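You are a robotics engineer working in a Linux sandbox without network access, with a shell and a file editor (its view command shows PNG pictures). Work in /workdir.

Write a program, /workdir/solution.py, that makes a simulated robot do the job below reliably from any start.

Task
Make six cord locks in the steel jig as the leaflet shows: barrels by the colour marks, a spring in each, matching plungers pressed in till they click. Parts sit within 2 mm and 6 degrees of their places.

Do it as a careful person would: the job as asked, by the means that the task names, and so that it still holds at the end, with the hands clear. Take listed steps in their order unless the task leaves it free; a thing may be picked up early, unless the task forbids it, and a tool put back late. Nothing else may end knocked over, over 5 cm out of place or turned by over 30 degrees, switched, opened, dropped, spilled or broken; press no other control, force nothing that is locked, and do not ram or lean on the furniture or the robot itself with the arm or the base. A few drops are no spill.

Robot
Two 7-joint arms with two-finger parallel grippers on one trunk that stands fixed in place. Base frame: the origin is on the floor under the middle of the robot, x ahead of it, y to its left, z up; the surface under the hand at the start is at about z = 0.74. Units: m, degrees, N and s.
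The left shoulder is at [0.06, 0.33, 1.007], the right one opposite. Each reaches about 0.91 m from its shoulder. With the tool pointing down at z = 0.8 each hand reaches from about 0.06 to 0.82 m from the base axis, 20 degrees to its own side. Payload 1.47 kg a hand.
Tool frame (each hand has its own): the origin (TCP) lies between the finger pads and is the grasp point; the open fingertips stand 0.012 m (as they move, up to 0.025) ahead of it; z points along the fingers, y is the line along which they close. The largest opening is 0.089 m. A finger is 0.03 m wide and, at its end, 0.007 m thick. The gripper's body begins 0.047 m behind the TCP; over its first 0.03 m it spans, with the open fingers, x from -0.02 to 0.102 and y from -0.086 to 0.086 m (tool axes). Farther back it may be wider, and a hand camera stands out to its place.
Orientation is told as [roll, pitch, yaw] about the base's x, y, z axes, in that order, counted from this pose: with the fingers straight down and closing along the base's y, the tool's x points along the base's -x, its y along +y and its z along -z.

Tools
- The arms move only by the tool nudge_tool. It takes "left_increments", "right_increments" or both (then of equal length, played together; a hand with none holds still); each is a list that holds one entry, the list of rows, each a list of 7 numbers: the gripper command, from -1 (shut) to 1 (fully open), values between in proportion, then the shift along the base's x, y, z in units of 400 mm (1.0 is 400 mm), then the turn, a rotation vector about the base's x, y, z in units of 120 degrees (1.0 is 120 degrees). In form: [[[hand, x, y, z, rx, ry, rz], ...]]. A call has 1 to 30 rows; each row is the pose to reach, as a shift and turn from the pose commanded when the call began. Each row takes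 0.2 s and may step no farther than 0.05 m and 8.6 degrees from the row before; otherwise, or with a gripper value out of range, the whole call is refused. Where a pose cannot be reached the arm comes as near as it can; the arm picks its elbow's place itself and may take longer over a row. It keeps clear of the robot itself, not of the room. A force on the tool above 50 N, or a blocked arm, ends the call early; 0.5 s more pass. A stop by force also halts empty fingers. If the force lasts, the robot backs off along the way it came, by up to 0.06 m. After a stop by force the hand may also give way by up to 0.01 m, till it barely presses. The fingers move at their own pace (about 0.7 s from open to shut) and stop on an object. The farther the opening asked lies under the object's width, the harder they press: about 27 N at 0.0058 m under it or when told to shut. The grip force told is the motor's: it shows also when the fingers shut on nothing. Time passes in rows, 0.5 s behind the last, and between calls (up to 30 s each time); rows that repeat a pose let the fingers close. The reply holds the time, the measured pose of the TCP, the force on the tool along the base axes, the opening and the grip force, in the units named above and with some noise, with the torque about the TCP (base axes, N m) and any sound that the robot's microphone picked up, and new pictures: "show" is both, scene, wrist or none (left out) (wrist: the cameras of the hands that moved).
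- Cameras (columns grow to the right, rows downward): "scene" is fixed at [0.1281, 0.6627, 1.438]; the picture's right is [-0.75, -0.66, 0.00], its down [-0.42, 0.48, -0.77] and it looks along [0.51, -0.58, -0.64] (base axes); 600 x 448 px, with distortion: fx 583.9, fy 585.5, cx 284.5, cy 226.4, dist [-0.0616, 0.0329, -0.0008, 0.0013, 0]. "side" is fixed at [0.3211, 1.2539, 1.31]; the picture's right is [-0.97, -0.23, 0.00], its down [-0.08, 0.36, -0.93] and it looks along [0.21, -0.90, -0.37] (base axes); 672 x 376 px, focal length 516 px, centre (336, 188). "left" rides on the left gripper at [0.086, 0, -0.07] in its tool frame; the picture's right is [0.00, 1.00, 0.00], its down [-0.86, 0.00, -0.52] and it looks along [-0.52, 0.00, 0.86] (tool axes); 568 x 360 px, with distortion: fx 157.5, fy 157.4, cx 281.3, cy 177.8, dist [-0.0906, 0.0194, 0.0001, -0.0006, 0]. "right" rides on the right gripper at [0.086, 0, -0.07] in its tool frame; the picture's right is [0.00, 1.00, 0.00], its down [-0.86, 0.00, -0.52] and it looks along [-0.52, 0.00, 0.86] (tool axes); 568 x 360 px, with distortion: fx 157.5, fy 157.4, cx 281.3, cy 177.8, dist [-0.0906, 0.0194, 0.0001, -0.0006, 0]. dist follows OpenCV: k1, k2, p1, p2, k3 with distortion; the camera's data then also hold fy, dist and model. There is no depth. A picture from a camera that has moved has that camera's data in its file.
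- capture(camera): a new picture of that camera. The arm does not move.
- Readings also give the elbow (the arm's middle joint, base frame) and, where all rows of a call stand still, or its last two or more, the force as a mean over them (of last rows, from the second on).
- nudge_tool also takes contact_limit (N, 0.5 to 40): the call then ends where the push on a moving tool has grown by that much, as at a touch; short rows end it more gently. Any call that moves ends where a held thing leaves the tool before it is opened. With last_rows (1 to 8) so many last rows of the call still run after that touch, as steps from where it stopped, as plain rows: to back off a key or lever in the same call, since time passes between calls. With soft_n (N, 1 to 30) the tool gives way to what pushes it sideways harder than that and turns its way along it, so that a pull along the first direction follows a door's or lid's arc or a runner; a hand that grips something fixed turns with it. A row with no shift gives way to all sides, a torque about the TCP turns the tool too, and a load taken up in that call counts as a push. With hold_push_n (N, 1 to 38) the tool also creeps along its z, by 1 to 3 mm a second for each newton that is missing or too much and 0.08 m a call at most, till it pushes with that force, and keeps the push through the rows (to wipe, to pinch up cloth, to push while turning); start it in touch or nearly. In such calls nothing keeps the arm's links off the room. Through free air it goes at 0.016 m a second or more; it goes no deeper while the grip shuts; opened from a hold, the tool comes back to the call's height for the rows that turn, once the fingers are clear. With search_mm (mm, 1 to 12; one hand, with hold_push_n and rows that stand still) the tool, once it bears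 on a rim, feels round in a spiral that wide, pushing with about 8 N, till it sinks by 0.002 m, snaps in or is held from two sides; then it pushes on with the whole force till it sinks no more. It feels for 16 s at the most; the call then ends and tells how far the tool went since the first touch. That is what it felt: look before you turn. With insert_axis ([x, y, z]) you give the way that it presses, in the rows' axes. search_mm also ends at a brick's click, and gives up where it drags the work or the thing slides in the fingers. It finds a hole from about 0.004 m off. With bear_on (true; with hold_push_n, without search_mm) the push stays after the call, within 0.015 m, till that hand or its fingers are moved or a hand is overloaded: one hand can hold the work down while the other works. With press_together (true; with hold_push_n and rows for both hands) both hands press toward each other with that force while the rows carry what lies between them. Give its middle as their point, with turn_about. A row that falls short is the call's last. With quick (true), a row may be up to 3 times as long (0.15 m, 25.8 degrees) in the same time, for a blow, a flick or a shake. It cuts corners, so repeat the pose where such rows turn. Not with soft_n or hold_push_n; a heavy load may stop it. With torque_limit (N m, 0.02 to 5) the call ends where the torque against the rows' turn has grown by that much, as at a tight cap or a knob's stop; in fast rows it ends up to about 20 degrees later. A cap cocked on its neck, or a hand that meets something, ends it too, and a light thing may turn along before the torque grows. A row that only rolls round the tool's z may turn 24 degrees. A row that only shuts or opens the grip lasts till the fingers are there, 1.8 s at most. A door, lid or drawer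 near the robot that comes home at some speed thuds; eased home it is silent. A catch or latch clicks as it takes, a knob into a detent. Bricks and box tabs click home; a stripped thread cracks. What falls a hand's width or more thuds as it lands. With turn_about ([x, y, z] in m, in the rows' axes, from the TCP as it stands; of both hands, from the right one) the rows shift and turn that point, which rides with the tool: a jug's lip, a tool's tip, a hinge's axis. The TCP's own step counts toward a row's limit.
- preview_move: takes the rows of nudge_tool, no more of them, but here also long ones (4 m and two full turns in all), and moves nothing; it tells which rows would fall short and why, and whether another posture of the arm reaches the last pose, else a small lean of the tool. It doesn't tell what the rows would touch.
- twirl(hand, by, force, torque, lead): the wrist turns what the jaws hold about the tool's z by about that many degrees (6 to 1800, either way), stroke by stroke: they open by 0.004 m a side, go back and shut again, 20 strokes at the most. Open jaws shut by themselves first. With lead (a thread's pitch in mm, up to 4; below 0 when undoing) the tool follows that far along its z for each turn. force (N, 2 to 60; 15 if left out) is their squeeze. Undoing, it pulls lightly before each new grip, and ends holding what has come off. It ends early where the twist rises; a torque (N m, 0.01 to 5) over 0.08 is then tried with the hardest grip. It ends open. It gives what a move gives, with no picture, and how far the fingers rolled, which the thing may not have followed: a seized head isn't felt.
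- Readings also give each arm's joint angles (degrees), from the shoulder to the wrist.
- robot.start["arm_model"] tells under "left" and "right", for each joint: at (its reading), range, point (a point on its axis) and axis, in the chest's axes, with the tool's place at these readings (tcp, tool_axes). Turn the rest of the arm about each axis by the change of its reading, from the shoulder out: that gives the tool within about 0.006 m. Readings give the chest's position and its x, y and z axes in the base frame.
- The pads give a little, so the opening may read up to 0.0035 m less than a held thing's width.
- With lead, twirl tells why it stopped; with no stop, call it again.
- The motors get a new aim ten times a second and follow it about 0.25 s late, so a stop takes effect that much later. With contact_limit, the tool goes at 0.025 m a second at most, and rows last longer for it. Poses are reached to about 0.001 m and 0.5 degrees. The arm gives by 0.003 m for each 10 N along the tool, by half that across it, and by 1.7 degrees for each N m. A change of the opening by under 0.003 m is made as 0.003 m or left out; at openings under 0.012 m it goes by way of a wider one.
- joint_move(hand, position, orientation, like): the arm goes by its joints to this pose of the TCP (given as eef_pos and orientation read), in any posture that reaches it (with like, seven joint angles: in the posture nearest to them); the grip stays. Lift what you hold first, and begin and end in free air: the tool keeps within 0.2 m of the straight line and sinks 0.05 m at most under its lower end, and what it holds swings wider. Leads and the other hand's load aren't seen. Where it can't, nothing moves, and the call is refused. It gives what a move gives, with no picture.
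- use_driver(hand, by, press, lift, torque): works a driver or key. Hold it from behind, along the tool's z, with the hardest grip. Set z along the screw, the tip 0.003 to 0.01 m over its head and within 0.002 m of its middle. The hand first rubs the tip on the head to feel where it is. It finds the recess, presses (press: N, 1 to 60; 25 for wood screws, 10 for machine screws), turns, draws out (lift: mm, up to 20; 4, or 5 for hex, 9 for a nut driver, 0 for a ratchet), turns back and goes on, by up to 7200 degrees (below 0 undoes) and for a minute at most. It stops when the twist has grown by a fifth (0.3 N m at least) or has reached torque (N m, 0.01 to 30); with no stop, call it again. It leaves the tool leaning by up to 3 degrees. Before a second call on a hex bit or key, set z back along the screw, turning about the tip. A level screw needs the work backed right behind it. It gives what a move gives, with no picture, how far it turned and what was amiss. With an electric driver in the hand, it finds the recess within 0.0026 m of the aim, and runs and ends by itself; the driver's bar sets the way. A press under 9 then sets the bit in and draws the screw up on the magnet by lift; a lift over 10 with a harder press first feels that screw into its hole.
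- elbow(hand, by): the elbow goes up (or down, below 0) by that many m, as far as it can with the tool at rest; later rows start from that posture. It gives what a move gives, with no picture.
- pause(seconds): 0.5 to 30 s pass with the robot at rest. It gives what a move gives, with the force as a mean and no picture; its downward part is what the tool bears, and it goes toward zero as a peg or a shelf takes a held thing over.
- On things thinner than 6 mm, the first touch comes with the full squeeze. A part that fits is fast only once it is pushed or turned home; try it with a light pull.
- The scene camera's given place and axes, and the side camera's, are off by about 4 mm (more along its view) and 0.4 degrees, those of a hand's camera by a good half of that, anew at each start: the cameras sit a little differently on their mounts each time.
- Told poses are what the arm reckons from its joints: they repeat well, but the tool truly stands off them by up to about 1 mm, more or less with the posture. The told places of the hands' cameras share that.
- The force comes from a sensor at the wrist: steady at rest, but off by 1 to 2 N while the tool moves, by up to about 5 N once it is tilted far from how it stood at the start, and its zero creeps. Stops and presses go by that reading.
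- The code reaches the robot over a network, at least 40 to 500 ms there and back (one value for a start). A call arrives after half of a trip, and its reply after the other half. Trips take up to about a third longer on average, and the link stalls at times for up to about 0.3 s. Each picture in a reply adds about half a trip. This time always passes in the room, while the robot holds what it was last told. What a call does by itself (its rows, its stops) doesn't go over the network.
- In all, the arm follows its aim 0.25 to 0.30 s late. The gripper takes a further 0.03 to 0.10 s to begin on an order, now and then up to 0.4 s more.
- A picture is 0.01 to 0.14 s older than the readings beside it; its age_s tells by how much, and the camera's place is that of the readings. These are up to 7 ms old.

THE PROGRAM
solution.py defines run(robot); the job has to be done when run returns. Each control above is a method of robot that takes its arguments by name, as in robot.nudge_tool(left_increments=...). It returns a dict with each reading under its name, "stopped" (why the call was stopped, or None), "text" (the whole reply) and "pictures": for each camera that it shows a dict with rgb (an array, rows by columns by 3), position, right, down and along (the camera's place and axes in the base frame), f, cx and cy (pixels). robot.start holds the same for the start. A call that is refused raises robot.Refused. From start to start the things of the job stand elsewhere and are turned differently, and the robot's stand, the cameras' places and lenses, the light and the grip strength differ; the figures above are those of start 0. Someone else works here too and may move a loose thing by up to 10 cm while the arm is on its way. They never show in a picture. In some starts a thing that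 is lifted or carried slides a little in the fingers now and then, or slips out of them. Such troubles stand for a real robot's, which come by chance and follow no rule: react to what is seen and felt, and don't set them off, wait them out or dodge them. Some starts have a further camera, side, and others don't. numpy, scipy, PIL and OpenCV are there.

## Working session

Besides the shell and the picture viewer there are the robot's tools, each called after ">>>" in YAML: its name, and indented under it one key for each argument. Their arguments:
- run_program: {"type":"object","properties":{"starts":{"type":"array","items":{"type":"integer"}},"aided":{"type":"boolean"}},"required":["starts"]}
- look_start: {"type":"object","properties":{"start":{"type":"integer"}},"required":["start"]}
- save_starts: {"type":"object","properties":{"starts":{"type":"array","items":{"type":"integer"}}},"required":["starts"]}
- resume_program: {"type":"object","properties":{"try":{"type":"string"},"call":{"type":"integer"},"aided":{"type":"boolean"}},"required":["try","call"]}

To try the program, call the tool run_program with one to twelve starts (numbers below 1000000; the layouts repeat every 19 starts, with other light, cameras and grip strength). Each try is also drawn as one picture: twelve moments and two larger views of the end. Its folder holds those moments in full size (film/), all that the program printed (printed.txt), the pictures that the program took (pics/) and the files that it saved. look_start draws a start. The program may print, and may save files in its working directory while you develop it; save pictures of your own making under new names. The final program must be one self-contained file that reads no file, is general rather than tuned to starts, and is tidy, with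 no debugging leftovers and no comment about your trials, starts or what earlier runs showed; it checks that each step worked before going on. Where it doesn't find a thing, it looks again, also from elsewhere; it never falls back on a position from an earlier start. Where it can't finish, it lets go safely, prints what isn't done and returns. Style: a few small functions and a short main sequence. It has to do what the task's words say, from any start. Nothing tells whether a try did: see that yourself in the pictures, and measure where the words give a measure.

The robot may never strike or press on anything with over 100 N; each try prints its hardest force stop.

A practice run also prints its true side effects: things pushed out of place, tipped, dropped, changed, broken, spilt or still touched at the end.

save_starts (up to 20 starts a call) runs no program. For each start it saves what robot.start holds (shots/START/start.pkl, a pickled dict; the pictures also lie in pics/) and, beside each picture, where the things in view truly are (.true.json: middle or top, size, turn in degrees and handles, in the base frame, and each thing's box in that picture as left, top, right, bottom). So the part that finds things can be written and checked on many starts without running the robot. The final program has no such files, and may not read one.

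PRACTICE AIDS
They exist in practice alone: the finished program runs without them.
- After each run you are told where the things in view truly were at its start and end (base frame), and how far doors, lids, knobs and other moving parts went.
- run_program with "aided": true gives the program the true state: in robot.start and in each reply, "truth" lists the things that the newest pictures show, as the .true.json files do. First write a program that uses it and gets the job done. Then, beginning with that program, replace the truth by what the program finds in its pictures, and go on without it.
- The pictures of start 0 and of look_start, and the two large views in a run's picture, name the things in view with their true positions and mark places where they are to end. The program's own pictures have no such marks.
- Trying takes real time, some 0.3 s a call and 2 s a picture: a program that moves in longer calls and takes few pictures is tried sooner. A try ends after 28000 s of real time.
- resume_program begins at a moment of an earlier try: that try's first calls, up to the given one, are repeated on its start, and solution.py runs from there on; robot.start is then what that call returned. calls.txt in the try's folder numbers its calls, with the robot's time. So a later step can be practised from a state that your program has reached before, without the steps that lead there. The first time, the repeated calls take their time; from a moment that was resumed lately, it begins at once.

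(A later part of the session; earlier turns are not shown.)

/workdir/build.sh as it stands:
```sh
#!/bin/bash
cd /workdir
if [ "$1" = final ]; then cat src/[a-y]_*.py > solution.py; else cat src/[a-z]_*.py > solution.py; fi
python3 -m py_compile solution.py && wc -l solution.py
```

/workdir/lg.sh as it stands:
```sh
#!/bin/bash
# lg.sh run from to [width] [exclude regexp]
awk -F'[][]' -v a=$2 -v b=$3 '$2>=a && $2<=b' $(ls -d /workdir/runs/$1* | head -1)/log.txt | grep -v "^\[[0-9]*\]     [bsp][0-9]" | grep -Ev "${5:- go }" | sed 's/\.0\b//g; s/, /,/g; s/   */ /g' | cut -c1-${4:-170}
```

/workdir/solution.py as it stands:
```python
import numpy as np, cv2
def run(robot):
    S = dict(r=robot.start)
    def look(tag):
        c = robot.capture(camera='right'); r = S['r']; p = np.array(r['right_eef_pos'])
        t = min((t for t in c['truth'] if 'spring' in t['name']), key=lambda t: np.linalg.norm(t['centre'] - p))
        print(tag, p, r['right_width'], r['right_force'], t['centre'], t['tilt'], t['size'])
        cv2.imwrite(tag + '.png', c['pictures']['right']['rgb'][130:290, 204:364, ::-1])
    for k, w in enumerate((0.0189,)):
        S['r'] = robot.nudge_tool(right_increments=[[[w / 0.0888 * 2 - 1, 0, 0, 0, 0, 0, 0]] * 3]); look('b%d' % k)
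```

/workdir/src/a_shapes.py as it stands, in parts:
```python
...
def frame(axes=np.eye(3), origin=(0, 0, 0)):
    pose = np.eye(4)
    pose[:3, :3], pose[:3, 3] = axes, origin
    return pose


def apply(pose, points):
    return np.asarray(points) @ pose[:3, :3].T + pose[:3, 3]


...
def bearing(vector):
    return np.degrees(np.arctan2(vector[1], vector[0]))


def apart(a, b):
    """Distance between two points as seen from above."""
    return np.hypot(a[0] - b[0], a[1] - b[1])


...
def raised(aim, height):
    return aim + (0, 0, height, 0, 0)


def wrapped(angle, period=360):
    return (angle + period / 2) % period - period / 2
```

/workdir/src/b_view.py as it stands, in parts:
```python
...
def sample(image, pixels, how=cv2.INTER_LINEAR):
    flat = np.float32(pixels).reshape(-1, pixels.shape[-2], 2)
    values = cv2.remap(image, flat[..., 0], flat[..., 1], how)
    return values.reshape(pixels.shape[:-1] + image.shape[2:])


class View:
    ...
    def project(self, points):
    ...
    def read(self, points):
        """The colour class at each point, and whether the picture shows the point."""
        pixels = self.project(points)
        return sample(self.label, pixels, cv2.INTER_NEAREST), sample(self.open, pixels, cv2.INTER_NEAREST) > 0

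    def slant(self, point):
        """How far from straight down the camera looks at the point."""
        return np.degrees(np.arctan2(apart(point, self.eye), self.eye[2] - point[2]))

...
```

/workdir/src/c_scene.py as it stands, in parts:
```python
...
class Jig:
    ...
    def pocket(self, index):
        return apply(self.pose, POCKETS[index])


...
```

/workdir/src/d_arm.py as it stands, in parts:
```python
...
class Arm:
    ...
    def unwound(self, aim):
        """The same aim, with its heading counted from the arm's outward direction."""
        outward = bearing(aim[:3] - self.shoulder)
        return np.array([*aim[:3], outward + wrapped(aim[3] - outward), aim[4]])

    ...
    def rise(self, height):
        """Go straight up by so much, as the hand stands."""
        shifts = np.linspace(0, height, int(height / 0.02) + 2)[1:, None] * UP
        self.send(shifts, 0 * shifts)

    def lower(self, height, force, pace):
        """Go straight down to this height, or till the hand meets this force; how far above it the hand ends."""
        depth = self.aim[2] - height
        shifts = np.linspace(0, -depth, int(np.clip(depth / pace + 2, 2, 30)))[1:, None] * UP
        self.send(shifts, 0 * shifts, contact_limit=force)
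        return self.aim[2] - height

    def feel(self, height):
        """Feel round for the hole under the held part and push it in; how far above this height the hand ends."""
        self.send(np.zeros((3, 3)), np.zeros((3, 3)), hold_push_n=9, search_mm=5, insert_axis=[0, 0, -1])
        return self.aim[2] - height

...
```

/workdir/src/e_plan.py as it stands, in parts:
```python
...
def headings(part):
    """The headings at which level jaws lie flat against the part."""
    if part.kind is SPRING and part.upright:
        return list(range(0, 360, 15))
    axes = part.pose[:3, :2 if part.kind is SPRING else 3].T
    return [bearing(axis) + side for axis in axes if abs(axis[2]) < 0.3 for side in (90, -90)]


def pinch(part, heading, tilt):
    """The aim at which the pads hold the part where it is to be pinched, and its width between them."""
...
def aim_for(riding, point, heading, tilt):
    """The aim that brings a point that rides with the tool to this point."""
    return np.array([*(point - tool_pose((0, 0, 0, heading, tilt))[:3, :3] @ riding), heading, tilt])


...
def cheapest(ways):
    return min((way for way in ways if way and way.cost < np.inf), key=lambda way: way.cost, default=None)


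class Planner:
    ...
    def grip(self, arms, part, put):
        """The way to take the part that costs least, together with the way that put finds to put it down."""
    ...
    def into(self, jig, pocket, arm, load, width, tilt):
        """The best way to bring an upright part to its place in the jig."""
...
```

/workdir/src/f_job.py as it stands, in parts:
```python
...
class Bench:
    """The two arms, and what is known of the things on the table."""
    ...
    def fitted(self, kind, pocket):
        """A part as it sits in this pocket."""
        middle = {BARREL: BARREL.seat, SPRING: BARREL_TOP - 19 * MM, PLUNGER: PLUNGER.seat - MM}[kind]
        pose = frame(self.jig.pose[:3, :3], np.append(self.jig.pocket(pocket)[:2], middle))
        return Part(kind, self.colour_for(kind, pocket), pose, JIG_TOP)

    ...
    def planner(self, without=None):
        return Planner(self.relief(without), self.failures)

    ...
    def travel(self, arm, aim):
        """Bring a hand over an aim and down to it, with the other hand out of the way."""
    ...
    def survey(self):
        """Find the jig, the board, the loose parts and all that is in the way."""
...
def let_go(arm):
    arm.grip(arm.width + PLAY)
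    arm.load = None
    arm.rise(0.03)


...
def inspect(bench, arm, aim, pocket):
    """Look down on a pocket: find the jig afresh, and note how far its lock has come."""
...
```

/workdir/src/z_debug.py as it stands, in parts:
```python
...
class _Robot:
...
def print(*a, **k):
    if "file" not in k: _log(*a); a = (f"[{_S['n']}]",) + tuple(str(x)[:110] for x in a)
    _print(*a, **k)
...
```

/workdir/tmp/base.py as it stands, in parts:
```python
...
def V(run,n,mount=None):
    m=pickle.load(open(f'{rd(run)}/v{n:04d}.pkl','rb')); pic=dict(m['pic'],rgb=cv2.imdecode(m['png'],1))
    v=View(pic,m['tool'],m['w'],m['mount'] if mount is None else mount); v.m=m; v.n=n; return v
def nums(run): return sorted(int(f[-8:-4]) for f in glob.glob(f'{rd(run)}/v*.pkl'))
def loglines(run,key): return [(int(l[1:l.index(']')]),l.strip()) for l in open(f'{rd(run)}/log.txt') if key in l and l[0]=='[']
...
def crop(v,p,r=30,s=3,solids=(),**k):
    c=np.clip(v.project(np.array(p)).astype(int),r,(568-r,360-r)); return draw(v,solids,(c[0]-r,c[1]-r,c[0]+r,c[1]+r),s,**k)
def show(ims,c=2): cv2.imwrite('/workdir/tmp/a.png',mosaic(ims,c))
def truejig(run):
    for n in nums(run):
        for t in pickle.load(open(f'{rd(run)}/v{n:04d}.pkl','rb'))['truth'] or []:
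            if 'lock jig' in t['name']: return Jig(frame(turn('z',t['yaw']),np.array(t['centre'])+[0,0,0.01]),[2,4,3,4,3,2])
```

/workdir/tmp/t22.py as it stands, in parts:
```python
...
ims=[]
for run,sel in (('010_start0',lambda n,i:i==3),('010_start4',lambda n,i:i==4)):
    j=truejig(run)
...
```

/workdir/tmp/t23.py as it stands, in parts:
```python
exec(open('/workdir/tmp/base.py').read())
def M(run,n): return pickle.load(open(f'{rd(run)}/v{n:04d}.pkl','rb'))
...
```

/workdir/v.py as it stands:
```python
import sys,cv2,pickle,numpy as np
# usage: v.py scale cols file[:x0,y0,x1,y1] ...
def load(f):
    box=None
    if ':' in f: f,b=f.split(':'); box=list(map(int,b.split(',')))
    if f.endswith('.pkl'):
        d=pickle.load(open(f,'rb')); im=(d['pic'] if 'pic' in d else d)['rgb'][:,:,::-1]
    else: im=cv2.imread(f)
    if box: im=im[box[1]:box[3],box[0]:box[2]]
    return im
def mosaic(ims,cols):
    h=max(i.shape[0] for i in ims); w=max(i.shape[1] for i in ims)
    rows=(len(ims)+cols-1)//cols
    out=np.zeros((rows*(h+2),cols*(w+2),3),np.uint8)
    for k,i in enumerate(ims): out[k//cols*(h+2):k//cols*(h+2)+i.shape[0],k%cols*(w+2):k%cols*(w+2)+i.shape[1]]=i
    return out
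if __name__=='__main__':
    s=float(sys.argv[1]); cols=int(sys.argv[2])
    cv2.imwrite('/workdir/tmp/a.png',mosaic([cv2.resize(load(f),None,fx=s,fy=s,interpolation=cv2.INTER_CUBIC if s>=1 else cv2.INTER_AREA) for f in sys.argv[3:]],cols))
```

```bash
cd /workdir && cat > tmp/t24.py <<'E'
exec(open('/workdir/tmp/base.py').read())
ims=[]
def rect(v,pose,z,s=9,R=(17,13)):
    xs=np.arange(-R[0]*s,R[0]*s)/s; ys=np.arange(-R[1]*s,R[1]*s)/s
    P=np.stack([*np.meshgrid(xs,ys),np.full((len(ys),len(xs)),z)],-1)*MM
    return sample(v.rgb,v.project(apply(pose,P)),cv2.INTER_CUBIC)
for run in ('010_start4','010_start2','010_start1'):
    j=truejig(run); c=0
    for n,l in loglines(run,'inspect '):
        if 'yell barrel' in l and '-> 1' in l and c<2:
            c+=1; i=int(l.split()[2]); v=V(run,n); im=rect(v,frame(j.pose[:3,:3],j.pocket(i)),0)
            im=np.uint8(np.clip((im.clip(0)/110)**1.2,0,1)*255)[...,::-1].copy(); cv2.putText(im,f"{run[4:]} {n}",(2,12),0,.45,(0,0,0)); ims.append(im)
for run,n,i in (('010_start4',201,4),('010_start4',231,4),('010_start0',222,3),('010_start4',184,3),('010_start4',274,5),('010_start0',252,4)):
    j=truejig(run); v=V(run,n); im=rect(v,frame(j.pose[:3,:3],j.pocket(i)),15)
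    im=np.uint8(np.clip((im.clip(0)/200)**.8,0,1)*255)[...,::-1].copy(); cv2.putText(im,f"{run[4:]} {n}",(2,12),0,.45,(0,0,0)); ims.append(im)
show(ims,3)
E
python3 tmp/t24.py
```

```text
(no output)
```

View /workdir/tmp/a.png

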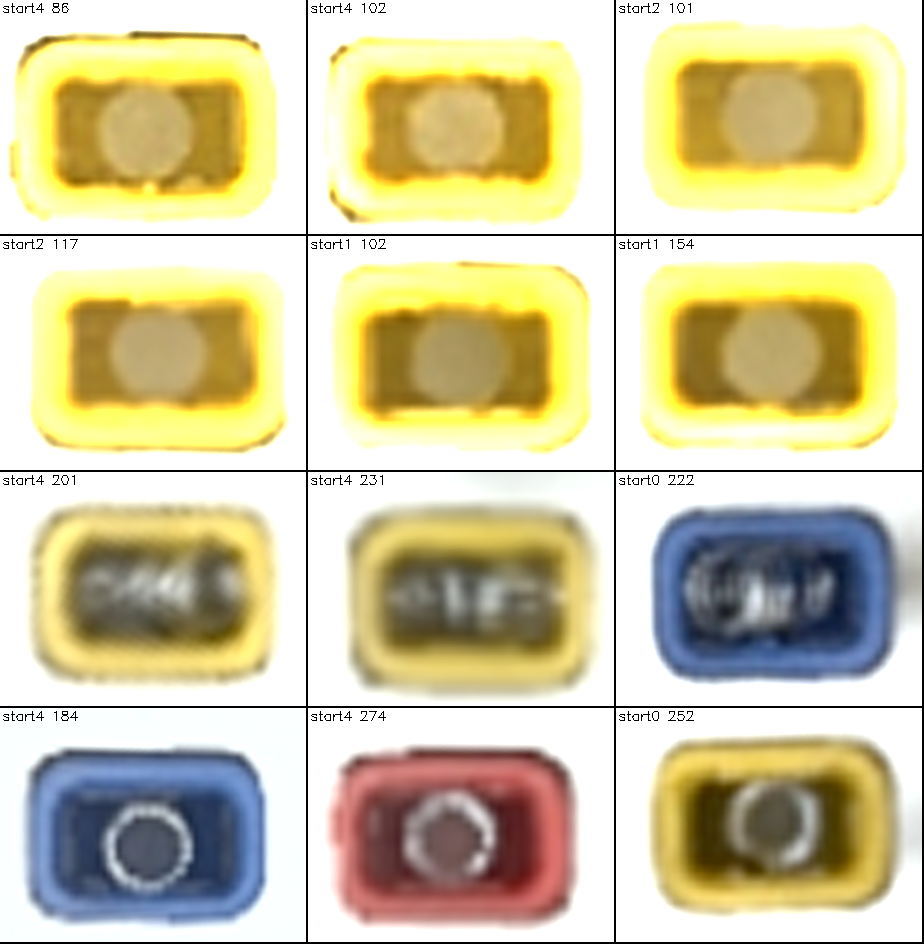

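```bash
cd /workdir && ./lg.sh 010_start2 113 121 120; cat > tmp/exp1.py <<'E'

_init = Bench.__init__
def _i(self, robot): _init(self, robot); self.progress = [1] * 6
Bench.__init__ = _i
_OFF = [1.5, -1.5, 3, -3, 4.2, -4.2]
def insert(bench, arm, pocket):
    kind, tilt, yaw = arm.load.kind, arm.aim[4], bearing(bench.jig.pose[:, 0])
    way = bench.planner().into(bench.jig, pocket, arm, arm.load, arm.width, tilt)
    inspect(bench, arm, way.aim, pocket)
    heading = way.aim[3] + wrapped(bearing(bench.jig.pose[:, 0]) - yaw)
    off = _OFF[pocket]
    aim = aim_for(arm.load.place, np.append(bench.jig.pocket(pocket)[:2], kind.seat) + bench.jig.pose[:3, 0] * off * MM, heading, tilt)
    bench.travel(arm, raised(aim, 0.02))
    short = arm.lower(aim[2], 4, 0.002)
    if short > 2 * MM: short = arm.feel(aim[2])
    arm.look()
    let_go(arm)
    inspect(bench, arm, aim, pocket); bench.progress[pocket] = 2
    t = min((t for t in _S["truth"] if "spring" in t["name"]), key=lambda t: apart(t["centre"], bench.jig.pocket(pocket)))
    print("off", off, "head", round(wrapped(heading - yaw, 180)), "short", round(short / MM, 1), t["centre"][2], t["tilt"])
    if min(bench.progress) == 2: bench.locked = [True] * 6; bench.progress = [2] * 6
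E
./build.sh; cat tmp/exp1.py >> solution.py
```

```text
[113] lower f=4 short=2.1 [545,191.8,786.8,-29,1] F [0.5,0.7,-0.6] stop w 18
[117] inspect 4 -> 1 TRUE yell barrel d=[0.5,0.1,0] yaw=151 tilt=0
[117] CHOOSE spring7@[473.3,7.4,749] up=[0,0,1] yaw=0 q=0.79 left [473.3,7.4,772.9,-45,0] cost 0.1 pocket 0
[121] seen spring7@[473.3,7.4,749] up=[0,0,1] yaw=0 q=0.79 TRUE larg spring d=[-0.3,0.6,0] yaw=-175 tilt=0
1192 solution.py
```

>>> resume_program:
  try: "010_start2"
  call: 117
  aided: true

```text
start 2: the program ran to its end; ended at 504 s after 180 calls; force stops 0; side effects: none; picture: runs/014_start2/film.png
truly, at the start (base frame, m): steel lock jig middle [0.606, 0.165, 0.75], turned 151.0 degrees; red flat barrel middle [0.623, 0.347, 0.755], turned -141.0 degrees; blue flat barrel middle [0.567, 0.376, 0.755], turned -91.0 degrees; large lock spring middle [0.473, 0.008, 0.749], turned -175.0 degrees; yellow flat barrel middle [0.503, 0.399, 0.755], turned 119.0 degrees; large lock spring middle [0.463, -0.127, 0.749], turned 93.0 degrees; blue flat barrel middle [0.683, 0.305, 0.755], turned -24.0 degrees; large lock spring middle [0.37, -0.079, 0.749], turned -72.0 degrees; yellow flat barrel middle [0.708, 0.465, 0.755], turned 129.0 degrees; large lock spring middle [0.401, -0.14, 0.749], turned -7.0 degrees; red flat barrel middle [0.572, 0.318, 0.755], turned -97.0 degrees; large lock spring middle [0.385, -0.252, 0.749], turned 36.0 degrees; red flat plunger middle [0.668, -0.155, 0.761], turned -90.0 degrees; blue flat plunger middle [0.622, -0.097, 0.761], turned -90.0 degrees; yellow flat plunger middle [0.727, -0.311, 0.748], turned 180.0 degrees; blue flat plunger middle [0.622, -0.213, 0.761], turned -90.0 degrees
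truly, at the end (base frame, m): steel lock jig middle [0.606, 0.165, 0.75], turned 151.0 degrees; red flat barrel middle [0.507, 0.213, 0.765], turned 151.0 degrees; blue flat barrel middle [0.584, 0.171, 0.765], turned -28.0 degrees; large lock spring middle [0.7, 0.107, 0.761], turned -164.0 degrees; yellow flat barrel middle [0.623, 0.149, 0.765], turned 151.0 degrees; large lock spring middle [0.661, 0.128, 0.761], turned 102.0 degrees; blue flat barrel middle [0.661, 0.129, 0.765], turned -29.0 degrees; large lock spring middle [0.507, 0.213, 0.761], turned 16.0 degrees; yellow flat barrel middle [0.545, 0.192, 0.765], turned 151.0 degrees; large lock spring middle [0.584, 0.171, 0.761], turned -14.0 degrees; red flat barrel middle [0.7, 0.107, 0.765], turned -28.0 degrees; large lock spring middle [0.545, 0.192, 0.761], turned 44.0 degrees; red flat plunger middle [0.668, -0.155, 0.761], turned -90.0 degrees; blue flat plunger middle [0.622, -0.097, 0.761], turned -90.0 degrees; yellow flat plunger middle [0.727, -0.311, 0.748], turned 180.0 degrees; blue flat plunger middle [0.622, -0.213, 0.761], turned -90.0 degrees
[38] off 1.5 head 0 short 0.0 0.761 0
[55] off -1.5 head 0 short 0.0 0.761 0
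[59] Trouble: the spring isn't where it seemed to be
[98] off 3 head 0 short 0.0 0.769 28
[115] off -3 head 0 short 0.0 0.761 0
[133] off 4.2 head 60 short 0.0 0.761 0
[138] Trouble: the spring isn't where it seemed to be
[175] off -4.2 head 0 short -0.1 0.761 0
[175] progress [2, 2, 2, 2, 2, 2] [True, True, True, True, True, True]
[180] calls 180 real s 369 moves 155 pics 32
```

```bash
cd /workdir && ./lg.sh 014 56 59 150; ./lg.sh 014 135 138 150; cat > tmp/exp2.py <<'E'

def run(robot):
    robot = _Robot(robot)
    bench = Bench(robot); bench.progress = [1] * 6; bench.survey()
    def state(arm, pocket):
        arm.look()
        t = min((t for t in _S["truth"] if "spring" in t["name"]), key=lambda t: apart(t["centre"], bench.jig.pocket(pocket)))
        return t["centre"][2], t["tilt"], round(apart(t["centre"], bench.jig.pocket(pocket)) * 1000)
    for pocket in _POCKETS:
        part = bench.fitted(BARREL, pocket); planner = bench.planner()
        way = cheapest(planner.way(arm, *pinch(part, h, 0)) for arm in bench.arms for h in headings(part) if pinch(part, h, 0)[1] < 0.02)
        arm = way.arm; arm.opening = way.width + PLAY
        inspect(bench, arm, way.aim, pocket); s = state(arm, pocket)
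        if s[1] < 5 or s[2] > 5: continue
        print("toppled", pocket, s)
        aim = pinch(bench.fitted(BARREL, pocket), way.aim[3], 0)[0]
        for method in _METHODS:
            arm.opening = way.width + PLAY
            bench.travel(arm, raised(aim, 0.03)); arm.lower(aim[2], 4, 0.005); arm.grip(0)
            if method[0] == "drop":
                arm.rise(method[1] * MM)
            else:
                up = raised(aim, 0.07); arm.rise(0.07)
                arm.go(up + (0, 0, 0, 0, method[1])); arm.go(up + (0, 0, 0, 0, -method[1])); arm.go(up)
                arm.go(raised(aim, 0.015))
                if arm.lower(aim[2] - 3 * MM, 4, 0.002) > 5 * MM: arm.feel(aim[2])
            arm.grip(way.width + PLAY); arm.rise(0.03)
            inspect(bench, arm, way.aim, pocket); s = state(arm, pocket); print(method, s)
            if s[1] < 5: break
        return
E
./build.sh; cat tmp/exp2.py >> solution.py; echo '_POCKETS=[2,3,4]; _METHODS=[("drop",5),("drop",7),("drop",7),("drop",7),("rock",30),("rock",45)]' >> solution.py; grep -c . runs/014_start2/calls.txt
```

```text
[59] seen spring7@[370.4,-78.3,749] up=[0,0,1] yaw=0 q=0.29 TRUE larg spring d=[-0.4,-0.7,0] yaw=-72 tilt=0
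[59] Trouble: the spring isn't where it seemed to be
[138] seen spring7@[370.2,-79.3,749] up=[0,0,1] yaw=0 q=0.37 TRUE larg spring d=[-0.2,0.3,0] yaw=-72 tilt=0
[138] Trouble: the spring isn't where it seemed to be
1192 solution.py
297
```

>>> resume_program:
  try: "010_start4"
  call: 201
  aided: true

```text
start 4: the program ran to its end; ended at 405 s after 28 calls; force stops 0; side effects: none; picture: runs/015_start4/film.png
truly, at the start (base frame, m): steel lock jig middle [0.641, 0.059, 0.75], turned -19.0 degrees; red flat barrel middle [0.441, 0.272, 0.755], turned 161.0 degrees; large lock spring middle [0.428, -0.013, 0.749], turned 12.0 degrees; blue flat barrel middle [0.682, 0.463, 0.755], turned -102.0 degrees; large lock spring middle [0.506, -0.094, 0.749], turned 143.0 degrees; yellow flat barrel middle [0.682, 0.397, 0.755], turned 143.0 degrees; large lock spring middle [0.517, -0.13, 0.749], turned -56.0 degrees; blue flat barrel middle [0.608, 0.22, 0.755], turned 122.0 degrees; large lock spring middle [0.618, -0.17, 0.756], turned 60.0 degrees; yellow flat barrel middle [0.735, 0.437, 0.755], turned 22.0 degrees; large lock spring middle [0.658, -0.287, 0.749], turned 163.0 degrees; red flat barrel middle [0.742, 0.334, 0.755], turned -164.0 degrees; large lock spring middle [0.519, -0.241, 0.749], turned -100.0 degrees; red flat plunger middle [0.787, -0.169, 0.748], turned 89.0 degrees; blue flat plunger middle [0.672, -0.097, 0.761], turned -90.0 degrees; yellow flat plunger middle [0.875, -0.277, 0.748], turned -129.0 degrees
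truly, at the end (base frame, m): steel lock jig middle [0.641, 0.059, 0.75], turned -19.0 degrees; red flat barrel middle [0.539, 0.101, 0.765], turned 161.0 degrees; blue flat barrel middle [0.664, 0.058, 0.765], turned 161.0 degrees; yellow flat barrel middle [0.623, 0.072, 0.765], turned 161.0 degrees; large lock spring middle [0.665, 0.059, 0.761], turned -35.0 degrees; blue flat barrel middle [0.581, 0.086, 0.765], turned 161.0 degrees; large lock spring middle [0.622, 0.072, 0.761], turned 26.0 degrees; yellow flat barrel middle [0.706, 0.043, 0.765], turned -19.0 degrees; large lock spring middle [0.658, -0.287, 0.749], turned 163.0 degrees; red flat barrel middle [0.747, 0.03, 0.765], turned 160.0 degrees; large lock spring middle [0.705, 0.043, 0.761], turned -87.0 degrees; red flat plunger middle [0.787, -0.169, 0.748], turned 89.0 degrees; blue flat plunger middle [0.672, -0.097, 0.761], turned -90.0 degrees; yellow flat plunger middle [0.875, -0.277, 0.748], turned -129.0 degrees; blue flat plunger middle [0.568, -0.303, 0.748], turned 127.0 degrees; yellow flat plunger middle [0.672, -0.155, 0.761], turned -90.0 degrees
```

```bash
cd /workdir && cat > tmp/exp2.py <<'E'

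_init = Bench.__init__
def _i(self, robot): _init(self, robot); self.progress = [1] * 6
Bench.__init__ = _i
def convincing(part): return part is not None and part.quality > (0.25 if part.kind is SPRING else 0.75) and (part.kind is not SPRING or part.quality > 0.5 or _S["n"] > 22)
def state(bench, arm, pocket):
    T = [t for t in _S["truth"] if "spring" in t["name"] and apart(t["centre"], bench.jig.pocket(pocket)) < 0.008]
    return (T[0]["centre"][2], T[0]["tilt"]) if T else (0, 0)
def insert(bench, arm, pocket):
    kind, tilt, yaw = arm.load.kind, arm.aim[4], bearing(bench.jig.pose[:, 0])
    heading = yaw + 180 * (abs(wrapped(yaw)) > 90)
    lean = _LEAN[pocket]
    aim = arm.unwound(aim_for(arm.load.place, np.append(bench.jig.pocket(pocket)[:2], kind.seat + 0.004), heading, tilt + lean))
    inspect(bench, arm, aim, pocket)
    aim = arm.unwound(aim_for(arm.load.place, np.append(bench.jig.pocket(pocket)[:2], kind.seat + 0.004), heading, tilt + lean))
    bench.travel(arm, raised(aim, 0.02))
    short = arm.lower(aim[2] - 0.004, 2, 0.002)
    let_go(arm)
    aim = aim * (1, 1, 1, 1, 0)
    inspect(bench, arm, aim, pocket); s = state(bench, arm, pocket); out = [lean, s]
    for method in _METHODS:
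        if s[1] < 5: break
        aim, width = pinch(bench.fitted(BARREL, pocket), aim[3], 0)
        arm.opening = width + PLAY
        bench.travel(arm, raised(aim, 0.03)); arm.lower(aim[2], 4, 0.005); arm.grip(0)
        if method[0] == "drop":
            arm.rise(method[1] * MM)
        else:
            up = raised(aim, 0.07); arm.rise(0.07)
            arm.go(up + (0, 0, 0, 0, method[1])); arm.go(up + (0, 0, 0, 0, -method[1])); arm.go(up)
            arm.go(raised(aim, 0.015))
            if arm.lower(aim[2] - 3 * MM, 4, 0.002) > 5 * MM: arm.feel(aim[2])
        arm.grip(width + PLAY); arm.rise(0.03)
        inspect(bench, arm, aim, pocket); s = state(bench, arm, pocket); out += [method, s]
    print(str(out).replace(" ", "").replace("'", "").replace("0.7", ""))
    bench.progress[pocket] = 2
    if min(bench.progress) == 2: bench.locked = [True] * 6; bench.progress = [2] * 6
E
./build.sh; cat tmp/exp2.py >> solution.py; echo '_LEAN=[20,25,30,35,25,30]; _METHODS=[("drop",6),("drop",6),("drop",7),("rock",30),("rock",45)]' >> solution.py
cat > tmp/t25.py <<'E'
exec(open('/workdir/tmp/base.py').read())
ims=[]
for a in sys.argv[1:]:
    run,n,x,y=a.split(':'); ns=[k for k in nums(run) if k<=int(n)][-2:]; p=np.array([int(x)/1000,int(y)/1000,0.749]); vs=[V(run,k) for k in ns]
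    for v in vs: ims+=[crop(v,p,40,2,txt=f"{run[4:]} {v.n}"),crop(v,p,40,2,lab=True,txt=' ')]
show(ims,8)
E
python3 tmp/t25.py 014:59:370:-79 014:138:370:-79; grep -B1 "isn't where it seemed" runs/010_*/log.txt | grep seen | cut -c1-190
```

```text
1192 solution.py
runs/010_start1/log.txt-[413]    seen plunger4@[641.0, -221.1, 747.9] up=[0.8, 0.57, 0.19] yaw=126 q=0.74 TRUE red plunger d=[-108.0, 383.1, 37.1] yaw=-145.0 tilt=0
runs/010_start12/log.txt-[25]    seen plunger4@[712.8, 369.5, 747.8] up=[0.93, -0.31, 0.19] yaw=72 q=0.37 TRUE blueplunger d=[-140.8, -366.5, 13.2] yaw=-90.0 tilt=0
runs/010_start12/log.txt-[1733]    seen plunger4@[671.0, -98.2, 747.8] up=[0.89, -0.42, 0.19] yaw=64 q=0.70 TRUE red plunger d=[86.0, 31.2, 0.2] yaw=13.0 tilt=79
runs/010_start17/log.txt-[229]    seen spring7@[566.9, -248.4, 759.0] up=[0.71, -0.71, 0.0] yaw=45 q=0.49 TRUE larg spring d=[4.1, -4.6, -1.0] yaw=115.0 tilt=46
```

View /workdir/tmp/a.png

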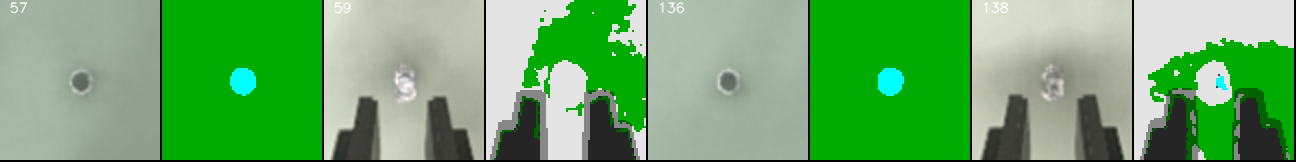

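>>> resume_program:
  try: "010_start2"
  call: 117
  aided: true

```text
start 2: the program ran to its end; ended at 2827 s after 1721 calls; force stops 0; side effects: none; picture: runs/016_start2/film.png
truly, at the start (base frame, m): steel lock jig middle [0.606, 0.165, 0.75], turned 151.0 degrees; red flat barrel middle [0.623, 0.347, 0.755], turned -141.0 degrees; blue flat barrel middle [0.567, 0.376, 0.755], turned -91.0 degrees; large lock spring middle [0.473, 0.008, 0.749], turned -175.0 degrees; yellow flat barrel middle [0.503, 0.399, 0.755], turned 119.0 degrees; large lock spring middle [0.463, -0.127, 0.749], turned 93.0 degrees; blue flat barrel middle [0.683, 0.305, 0.755], turned -24.0 degrees; large lock spring middle [0.37, -0.079, 0.749], turned -72.0 degrees; yellow flat barrel middle [0.708, 0.465, 0.755], turned 129.0 degrees; large lock spring middle [0.401, -0.14, 0.749], turned -7.0 degrees; red flat barrel middle [0.572, 0.318, 0.755], turned -97.0 degrees; large lock spring middle [0.385, -0.252, 0.749], turned 36.0 degrees; red flat plunger middle [0.668, -0.155, 0.761], turned -90.0 degrees; blue flat plunger middle [0.622, -0.097, 0.761], turned -90.0 degrees; yellow flat plunger middle [0.727, -0.311, 0.748], turned 180.0 degrees; blue flat plunger middle [0.622, -0.213, 0.761], turned -90.0 degrees
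truly, at the end (base frame, m): steel lock jig middle [0.606, 0.165, 0.75], turned 151.0 degrees; red flat barrel middle [0.507, 0.213, 0.765], turned 151.0 degrees; blue flat barrel middle [0.584, 0.17, 0.765], turned -28.0 degrees; large lock spring middle [0.7, 0.107, 0.761], turned -154.0 degrees; yellow flat barrel middle [0.622, 0.15, 0.765], turned 151.0 degrees; large lock spring middle [0.623, 0.149, 0.761], turned 106.0 degrees; blue flat barrel middle [0.66, 0.128, 0.765], turned -29.0 degrees; large lock spring middle [0.583, 0.17, 0.761], turned -43.0 degrees; yellow flat barrel middle [0.545, 0.192, 0.765], turned 151.0 degrees; large lock spring middle [0.506, 0.214, 0.769], turned 2.0 degrees; red flat barrel middle [0.7, 0.107, 0.765], turned -28.0 degrees; large lock spring middle [0.546, 0.192, 0.761], turned 76.0 degrees; red flat plunger middle [0.668, -0.155, 0.761], turned -90.0 degrees; blue flat plunger middle [0.622, -0.097, 0.761], turned -90.0 degrees; yellow flat plunger middle [0.727, -0.311, 0.748], turned 180.0 degrees; blue flat plunger middle [0.622, -0.213, 0.761], turned -90.0 degrees
[37] [20,(61,0)]
[47] Trouble: the jig is no longer where it was
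[139] [25,(69,41),(drop,6),(69,40),(drop,6),(69,39),(drop,7),(69,39),(rock,30),(69,38),(rock,45),(69,38)]
[206] [30,(69,32),(drop,6),(69,32),(drop,6),(69,30),(drop,7),(69,30),(rock,30),(69,26),(rock,45),(61,0)]
[246] [35,(69,28),(drop,6),(69,27),(drop,6),(69,26),(drop,7),(61,0)]
[312] [30,(69,33),(drop,6),(69,33),(drop,6),(69,32),(drop,7),(69,32),(rock,30),(69,32),(rock,45),(69,32)]
[1565] Trouble: the move was stopped: stopped in row 5 (left hand): the held thing left the tool; the commanded pose is now th
[1606] Trouble: the spring isn't where it seemed to be
[1629] Trouble: the spring isn't where it seemed to be
[1716] [25,(61,180),(drop,6),(61,180),(drop,6),(61,180),(drop,7),(61,180),(rock,30),(61,180),(rock,45),(61,180)]
[1716] progress [2, 2, 2, 2, 2, 2] [True, True, True, True, True, True]
[1721] calls 1721 real s 2684 moves 2358 pics 179
```

```bash
cd /workdir && ./lg.sh 016 312 365 160; echo ....; grep -c CHOOSE runs/010_start12/log.txt; ./lg.sh 010_start12 229 275 160
```

```text
[312] inspect 5 -> 1 TRUE red barrel d=[1,-0.3,0] yaw=151 tilt=0
[312] [30,(69,33),(drop,6),(69,33),(drop,6),(69,32),(drop,7),(69,32),(rock,30),(69,32),(rock,45),(69,32)]
[312] CHOOSE spring7@[384.4,-250.1,749] up=[0,0,1] yaw=0 q=0.72 right [384.4,-250.1,772.9,15,0] cost 0.2 pocket None
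[317] seen spring7@[384.4,-253.1,749] up=[0,0,1] yaw=0 q=0.69 TRUE larg spring d=[0.6,1.1,0] yaw=36 tilt=0
[319] lower f=4 short=-0.3 [383.9,-253.1,772.6,15,-0] F [-0.4,0.3,-0.7] w 18.4
[323] lower f=3 short=0.6 [439.3,19.3,771.7,45,0] F [0,0.4,0.2] stop w 10
[325] CHOOSE spring7@[440,20.2,749.2] up=[0,-0,1] yaw=30 q=0.69 left [440,20.2,773.1,-45,0] cost 0 pocket None
[330] seen spring7@[440,21.2,749] up=[0,0,1] yaw=0 q=0.80 TRUE larg spring d=[-0,-0.2,0] yaw=66 tilt=0
[332] lower f=4 short=0 [440,21.3,772.9,-45,0] F [0.6,0.4,-0.5] w 19.2
[336] lower f=3 short=0.4 [440,20,772.1,-45,-0] F [0.4,0.1,-0.5] stop w 10
[338] CHOOSE spring7@[439.7,20.1,749] up=[0,-0.01,1] yaw=0 q=0.80 left [439.8,20.1,772.9,-30,0] cost 0 pocket None
[340] straighten l J [-23,-23,0,141,0,62,-24]
[344] seen spring7@[439.7,20.1,749] up=[0,0,1] yaw=0 q=0.75 TRUE larg spring d=[0.3,-0.1,0] yaw=65 tilt=0
[346] lower f=4 short=0 [439.7,20.1,772.9,-30,0] F [0.5,0.2,-0.6] w 19.2
[350] lower f=3 short=0.4 [440.1,19.9,772,-45,-0] F [0.8,0.4,-0.6] stop w 10
[352] CHOOSE spring7@[440,19.6,749] up=[0,-0,1] yaw=-15 q=0.75 left [440,19.6,772.9,-45,0] cost 0 pocket None
[356] seen spring7@[440,19.6,749] up=[0,0,1] yaw=0 q=0.78 TRUE larg spring d=[0,-0.6,0] yaw=51 tilt=0
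[358] lower f=4 short=0 [440,19.6,772.9,-45,0] F [0.6,0.3,-0.9] w 18.9
[362] lower f=3 short=0.2 [440.3,19.7,772.4,-45,0] F [0.7,0.1,-0.5] stop w 10
[364] CHOOSE spring7@[440.3,20,748.8] up=[-0,0,1] yaw=-0 q=0.78 left [440.2,20,772.7,-45,0] cost 0 pocket None
....
112
[229] inspect 4 -> 2 TRUE larg spring d=[-0.2,-0.8,0] yaw=-129 tilt=0
[229] CHOOSE spring7@[472.9,-101.8,745] up=[0.97,0.26,0] yaw=105 q=0.74 right [469.4,-102.7,768.1,15,-10] cost 14.4 pocket None
[234] seen spring7@[472.9,-101.8,745] up=[0.97,0.26,0] yaw=105 q=0.84 TRUE larg spring d=[1.1,-0.2,0] yaw=105 tilt=90
[236] lower f=4 short=0 [469.4,-102.8,768.1,15,-10] F [0.3,-0.2,0.2] w 18.4
[241] lower f=3 short=0.3 [382.4,-22.4,767.5,135,-10] F [0.2,0,0.2] stop w 9.6
[243] CHOOSE spring7@[380,-20,744.9] up=[-0.71,0.71,-0] yaw=-135 q=0.84 left [367.9,-7.8,766.6,-45,60] cost 5.3 pocket None
[249] seen spring7@[379,-19,745] up=[0.71,-0.71,0] yaw=45 q=0.82 TRUE larg spring d=[1,-1,0] yaw=-135 tilt=90
[251] lower f=4 short=0 [373.2,-13.2,766.7,-45,60] F [-0.2,0,-0.1] w 18.8
[255] lower f=3 short=0 [386.1,-13.9,765.7,-135,60] F [-0.7,0.1,2.7] w 9.6
[257] CHOOSE spring7@[379.9,-20.3,744.8] up=[-0.7,-0.71,0] yaw=-45 q=0.82 right [367.8,-32.5,766.5,45,60] cost 5.3 pocket None
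[263] seen spring7@[379.9,-20.3,745] up=[0.71,0.71,0] yaw=135 q=0.84 TRUE larg spring d=[-0.9,-0.7,0] yaw=134 tilt=90
[265] lower f=4 short=-0.2 [374.1,-26.1,766.5,46,60] F [0.8,0.7,0.3] w 18.8
[269] lower f=3 short=0 [385.8,-25.7,765.6,135,60] F [0.9,-0.4,2.1] w 9.6
[271] CHOOSE spring7@[379.6,-19.4,745] up=[-0.71,0.71,0] yaw=-135 q=0.84 left [367.5,-7.2,766.6,-45,60] cost 5.3 pocket None
[275] straighten l J [-22,-23,-2,141,-1,62,-23]
```

```bash
cd /workdir && grep -A1 "survey jig" runs/016_start2/log.txt | cut -c1-260 | head -6; ./lg.sh 016 44 47 150 XXX;  ./lg.sh 010_start2 214 245 150 XXX | grep -v reply | head -24; grep -c straighten runs/010_*/log.txt
```

```text
[21] survey jig [605.9, 165.7, 760.0] 151.5 [2, 4, 3, 4, 3, 2] board 1 progress [1, 1, 1, 1, 1, 1] {'barrel': 0, 'spring': 7, 'plunger': 5} mounts [[-1.5, 0.4, -1.3], [0.5, 2.0, -1.9]]
[21]     p3L(727,-310); p2(669,-96); p4(622,-98); p4(623,-210); p2(669,-156); s7(473,8); s7(463,-128); s7(687,-31); s7(371,-78); s7(401,-139); s7(385,-250); s7L(819,697)
--
[71] survey jig [605.3, 165.3, 760.0] 151.4 [2, 4, 3, 4, 3, 2] board 1 progress [2, 1, 1, 1, 1, 1] {'barrel': 0, 'spring': 12, 'plunger': 6} mounts [[-1.7, 0.7, -1.5], [0.4, 2.7, -1.9]]
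[71]     p3(623,-154); p4(623,-212); p4(622,-98); p3L(727,-310); p2(668,-154); p2(668,-97); s7(440,20); s7(401,-139); s7(370,-78); s7(384,-250); s7(463,-127); s7L(819,697); s7L(819,-480); s7L(847,696); s7(812,688); s7(543,168); s7(812,-469); s7L(802,-58)
--
[46] go l [651,134.1,856,-28,45] J [17,26,7,110,115,2,-121]
[47] in hand TRUE larg spring d=[0.6,0.5,-0.2] yaw=-130 tilt=25 w 9.5
[47] Trouble: the jig is no longer where it was
[214] inspect 5 -> 2 TRUE larg spring d=[0.9,-0.6,0] yaw=-24 tilt=0
[214] CHOOSE plunger4@[622.3,-97.2,760.7] up=[0,-0,1] yaw=91 q=0.87 left [622.3,-97.2,785.7,-89,0] cost 2.5 pocket 1
[215] go r [380,-470,960,0,-0] J [0,-25,-22,140,-10,63,-15]
[216] go l [620.1,-11.2,842,-89,-0] J [176,-65,-114,70,-58,79,-32]
[218] Trouble: the hand fell short of its aim
[221] go l [380,470,960.2,0,-0] J [71,-82,-58,134,-61,107,31]
[222] go r [360.2,-271.7,870,-0,10] J [12,-32,-1,166,-4,36,15]
[224] go r [600.3,-271.7,870,0,30] J [6,10,-2,136,-22,5,25]
[226] go r [600.3,-31.7,870,0,30] J [36,22,-6,115,-37,21,63]
[228] go r [360.3,-31.7,870,-0,10] J [40,-5,7,142,-11,37,56]
[230] go r [380,-470,960,0,0] J [20,-30,-39,140,-20,66,-6]
[231] go l [389.9,483.7,870.4,0,10] J [60,-95,-71,148,-81,96,28]
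[233] go l [629.9,483.7,870,-0,30] J [92,-96,-80,119,-106,76,30]
[235] go l [629.7,223.7,870,0,30] J [120,-90,-81,122,-112,84,63]
[237] go l [389.9,223.7,870,-0,10] J [104,-92,-69,151,-82,99,75]
[238] survey jig [605.4,165.6,760] 151.4 [2,4,3,4,3,2] board 1 progress [2,2,2,2,2,2] {'barrel': 0,'spring': 2,'plunger': 6} mounts [[-1.6,0.5,-1.8],[
[238] CHOOSE plunger2@[668.4,-97.3,760.9] up=[-0,0,1] yaw=98 q=0.84 left [668.7,-98.8,789.5,-82,20] cost 3.8 pocket 0
[239] go l [660.4,-41,842.1,-82,20] J [168,-93,-78,70,-88,82,-25]
[241] Trouble: the hand fell short of its aim
[244] go l [380,470,960,0,0] J [66,-76,-59,135,-58,100,28]
[245] go r [387.6,-262.2,870,-0,10] J [30,-26,-19,161,-17,36,26]
runs/010_start0/log.txt:6
runs/010_start1/log.txt:4
runs/010_start12/log.txt:89
runs/010_start17/log.txt:9
runs/010_start2/log.txt:4
runs/010_start4/log.txt:9
```

```bash
cd /workdir && ./lg.sh 010_start17 185 262 170 " go |lower|straighten"; ./lg.sh 010_start17 545 600 170 " go |lower|straighten"; grep -A1 "survey jig" runs/010_start17/log.txt | cut -c1-260 | tail -4
```

```text
[188] seen spring7@[568.2,-250.4,756] up=[0,0,1] yaw=0 q=0.61 TRUE larg spring d=[-0.2,-0.6,0] yaw=110 tilt=0
[193] reply: ['stopped in row 4 (right hand): the held thing left the tool; the commanded pose is now the measured one']
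[193] Trouble: the move was stopped: stopped in row 4 (right hand): the held thing left the tool; the commanded pose is now the measured one
[212] survey jig [624.2,48.2,760] 33.5 [2,4,3,4,3,2] board 1 progress [2,2,2,2,1,1] {'barrel': 0,'spring': 5,'plunger': 6} mounts [[-4.7,-0.4,1.4],[-1.1,-0.6,3.4]]
[212] CHOOSE spring7@[570.9,-253.4,759] up=[0.71,-0.71,0] yaw=45 q=0.64 right [580.3,-262.7,782.6,135,50] cost 8 pocket None
[218] seen spring7@[568.9,-255.4,759] up=[0.97,-0.26,0] yaw=75 q=0.63 TRUE larg spring d=[2.1,2.4,-1] yaw=115 tilt=46
[218] CHOOSE spring7@[568.9,-255.4,759] up=[0.97,-0.26,0] yaw=75 q=0.63 right [573.3,-256.5,779.9,-15,0] cost 11.5 pocket None
[225] seen spring7@[571.9,-252.4,756] up=[0,0,1] yaw=0 q=0.52 TRUE larg spring d=[-0.9,-0.6,2] yaw=115 tilt=46
[225] CHOOSE spring7@[571.9,-252.4,756] up=[0,0,1] yaw=0 q=0.52 right [567.5,-253.5,783.8,15,40] cost 4.9 pocket 4
[229] seen spring7@[566.9,-248.4,759] up=[0.71,-0.71,0] yaw=45 q=0.49 TRUE larg spring d=[4.1,-4.6,-1] yaw=115 tilt=46
[229] Trouble: the spring isn't where it seemed to be
[250] survey jig [624.1,48.3,760] 33.6 [2,4,3,4,3,2] board 1 progress [2,2,2,2,1,1] {'barrel': 0,'spring': 3,'plunger': 6} mounts [[-4.6,-0.6,1.4],[-1.2,-0.6,3.1]]
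[250] CHOOSE spring7@[540.5,-318.4,745] up=[0.26,0.97,0] yaw=165 q=0.71 right [539.5,-321.8,768.1,-105,10] cost 12.3 pocket None
[255] seen spring7@[541.5,-319.4,745] up=[0,-1,0] yaw=0 q=0.73 TRUE larg spring d=[-0.5,0.4,0] yaw=174 tilt=90
[260] reply: ['stopped in row 10 (right hand): the held thing left the tool; the commanded pose is now the measured one']
[260] Trouble: the move was stopped: stopped in row 10 (right hand): the held thing left the tool; the commanded pose is now the measured one
[546] in hand TRUE blueplunger d=[85.4,-48.3,-46] yaw=-146 tilt=0 w 26
[546] inspect 0 -> 2 
[552] inspect 0 -> 3 TRUE blueplunger d=[36.4,22.7,0] yaw=-146 tilt=0
[556] reply: ['heard: snap']
[557] CHOOSE plunger3@[661.5,-351,747.8] up=[-0.49,0.85,0.19] yaw=-150 q=0.88 right [652.7,-335.8,768.5,-60,50] cost 4.3 pocket None
[562] seen plunger3@[663,-352.1,747.8] up=[-0.52,0.83,0.19] yaw=-148 q=0.90 TRUE yellplunger d=[-1,1.1,0.2] yaw=-147 tilt=79
[571] CHOOSE plunger3@[400.3,-20.4,753] up=[-0.01,0,1] yaw=-45 q=0.90 left [400.3,-20.3,778,-45,0] cost 0.5 pocket 4
[576] seen plunger3@[399.5,-19.8,753.8] up=[-0,0,1] yaw=133 q=0.88 TRUE yellplunger d=[0.5,-1.2,0.2] yaw=-45 tilt=0
[582] in hand TRUE yellplunger d=[0.1,-0.4,-0.1] yaw=33 tilt=1 w 18
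[582] inspect 4 -> 2 
[588] inspect 4 -> 3 TRUE yellplunger d=[1.8,0.2,1] yaw=33 tilt=0
[592] reply: ['heard: snap']
[593] CHOOSE nothing
[593] Trouble: no plunger is in sight that a hand can take
[635]     p2L(707,-229); s7L(818,-527)
--
[655] survey jig [624.2, 47.9, 760.0] 33.3 [2, 4, 3, 4, 3, 2] board 1 progress [3, 3, 3, 3, 3, 2] {'barrel': 0, 'spring': 2, 'plunger': 1} mounts [[-4.8, -0.8, 1.7], [-1.1, -0.6, 2.8]]
[655]     p2L(707,-229); s7L(574,-412); s7(592,-410)
```

```bash
cd /workdir && cat > tmp/t26.py <<'E'
exec(open('/workdir/tmp/base.py').read())
import collections
rows=[]
for f in glob.glob('runs/01[0-9]*/log.txt'):
    for l in open(f):
        m=re.search(r'go (\w) (\[.*?\]) J (\[.*?\])',l)
        if m:
            a=np.array(eval(m.group(2))); J=np.array(eval(m.group(3))); s=1 if m.group(1)=='l' else -1
            out=bearing(a[:2]-[60,330*s]); rows.append((a[0],a[1]*s,wrapped(a[3]-out)*s,a[4],*J,s))
R=np.array(rows); print(len(R))
print('max |J1| by own-side y (rows) and twist (cols; + = camera turned outward)')
tw=[-140,-100,-70,-40,-15,15,40,70,100,140]
print('      ',tw)
for y0,y1 in ((-260,-150),(-150,-60),(-60,20),(20,120),(120,250),(250,600)):
    print(f'{y0:5d}',*[f"{int(abs(R[m,4]).max()):4d}/{int(np.median(abs(R[m,4]))):3d}" if (m:=(R[:,1]>=y0)&(R[:,1]<y1)&(R[:,2]>=a)&(R[:,2]<b)).any() else '       -' for a,b in zip(tw,tw[1:])])
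print(abs(R[:,4:11]).max(0))
ims=[]
for run,n,p in (('010_start1',413,(641,-221)),('010_start12',1733,(671,-98)),('010_start17',229,(570,-253))):
    for k in [k for k in nums(run) if k<=n][-2:]:
        v=V(run,k); q=np.array([*p,750])/1000; ims+=[crop(v,q,40,2,txt=f"{run[4:]} {k}"),crop(v,q,40,2,lab=True,txt=' ')]
q=np.array([.707,-.229,.75]); vs=sorted([V('010_start17',k) for k in nums('010_start17')[-8:]],key=lambda v:v.slant(q))[:2]
for v in vs: ims+=[crop(v,q,40,2),crop(v,q,40,2,lab=True)]
show(ims,8)
E
python3 tmp/t26.py; ./lg.sh 010_start2 205 216 120 XXX | grep "go l" | tail -3
```

```text
2560
max |J1| by own-side y (rows) and twist (cols; + = camera turned outward)
       [-140, -100, -70, -40, -15, 15, 40, 70, 100, 140]
 -260        -        -    8/  8   46/ 46   62/ 32   61/ 60   53/ 49   51/ 48        -
 -150        -   60/ 60   47/ 18   46/ 18  100/ 28   74/ 29   49/ 40        -   63/ 63
  -60        -  138/ 27  176/ 21  169/ 22  174/ 61  168/ 20  173/ 60   73/ 44        -
   20  146/146  147/ 24  156/ 24  158/ 37  166/ 13  162/ 34  145/ 46   75/ 20   22/ 22
  120  148/148   38/ 31  164/ 25  147/ 87  175/ 30  160/ 54   91/ 16   62/ 11  170/ 35
  250  139/137   56/ 15   48/ 28  150/ 60  128/ 15   71/ 33   53/ 21  101/ 15  115/ 79
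[176.  98. 169. 167. 158. 128. 156.]
[216] go l [620.1,-11.2,842,-89,-0] J [176,-65,-114,70,-58,79,-32]
```

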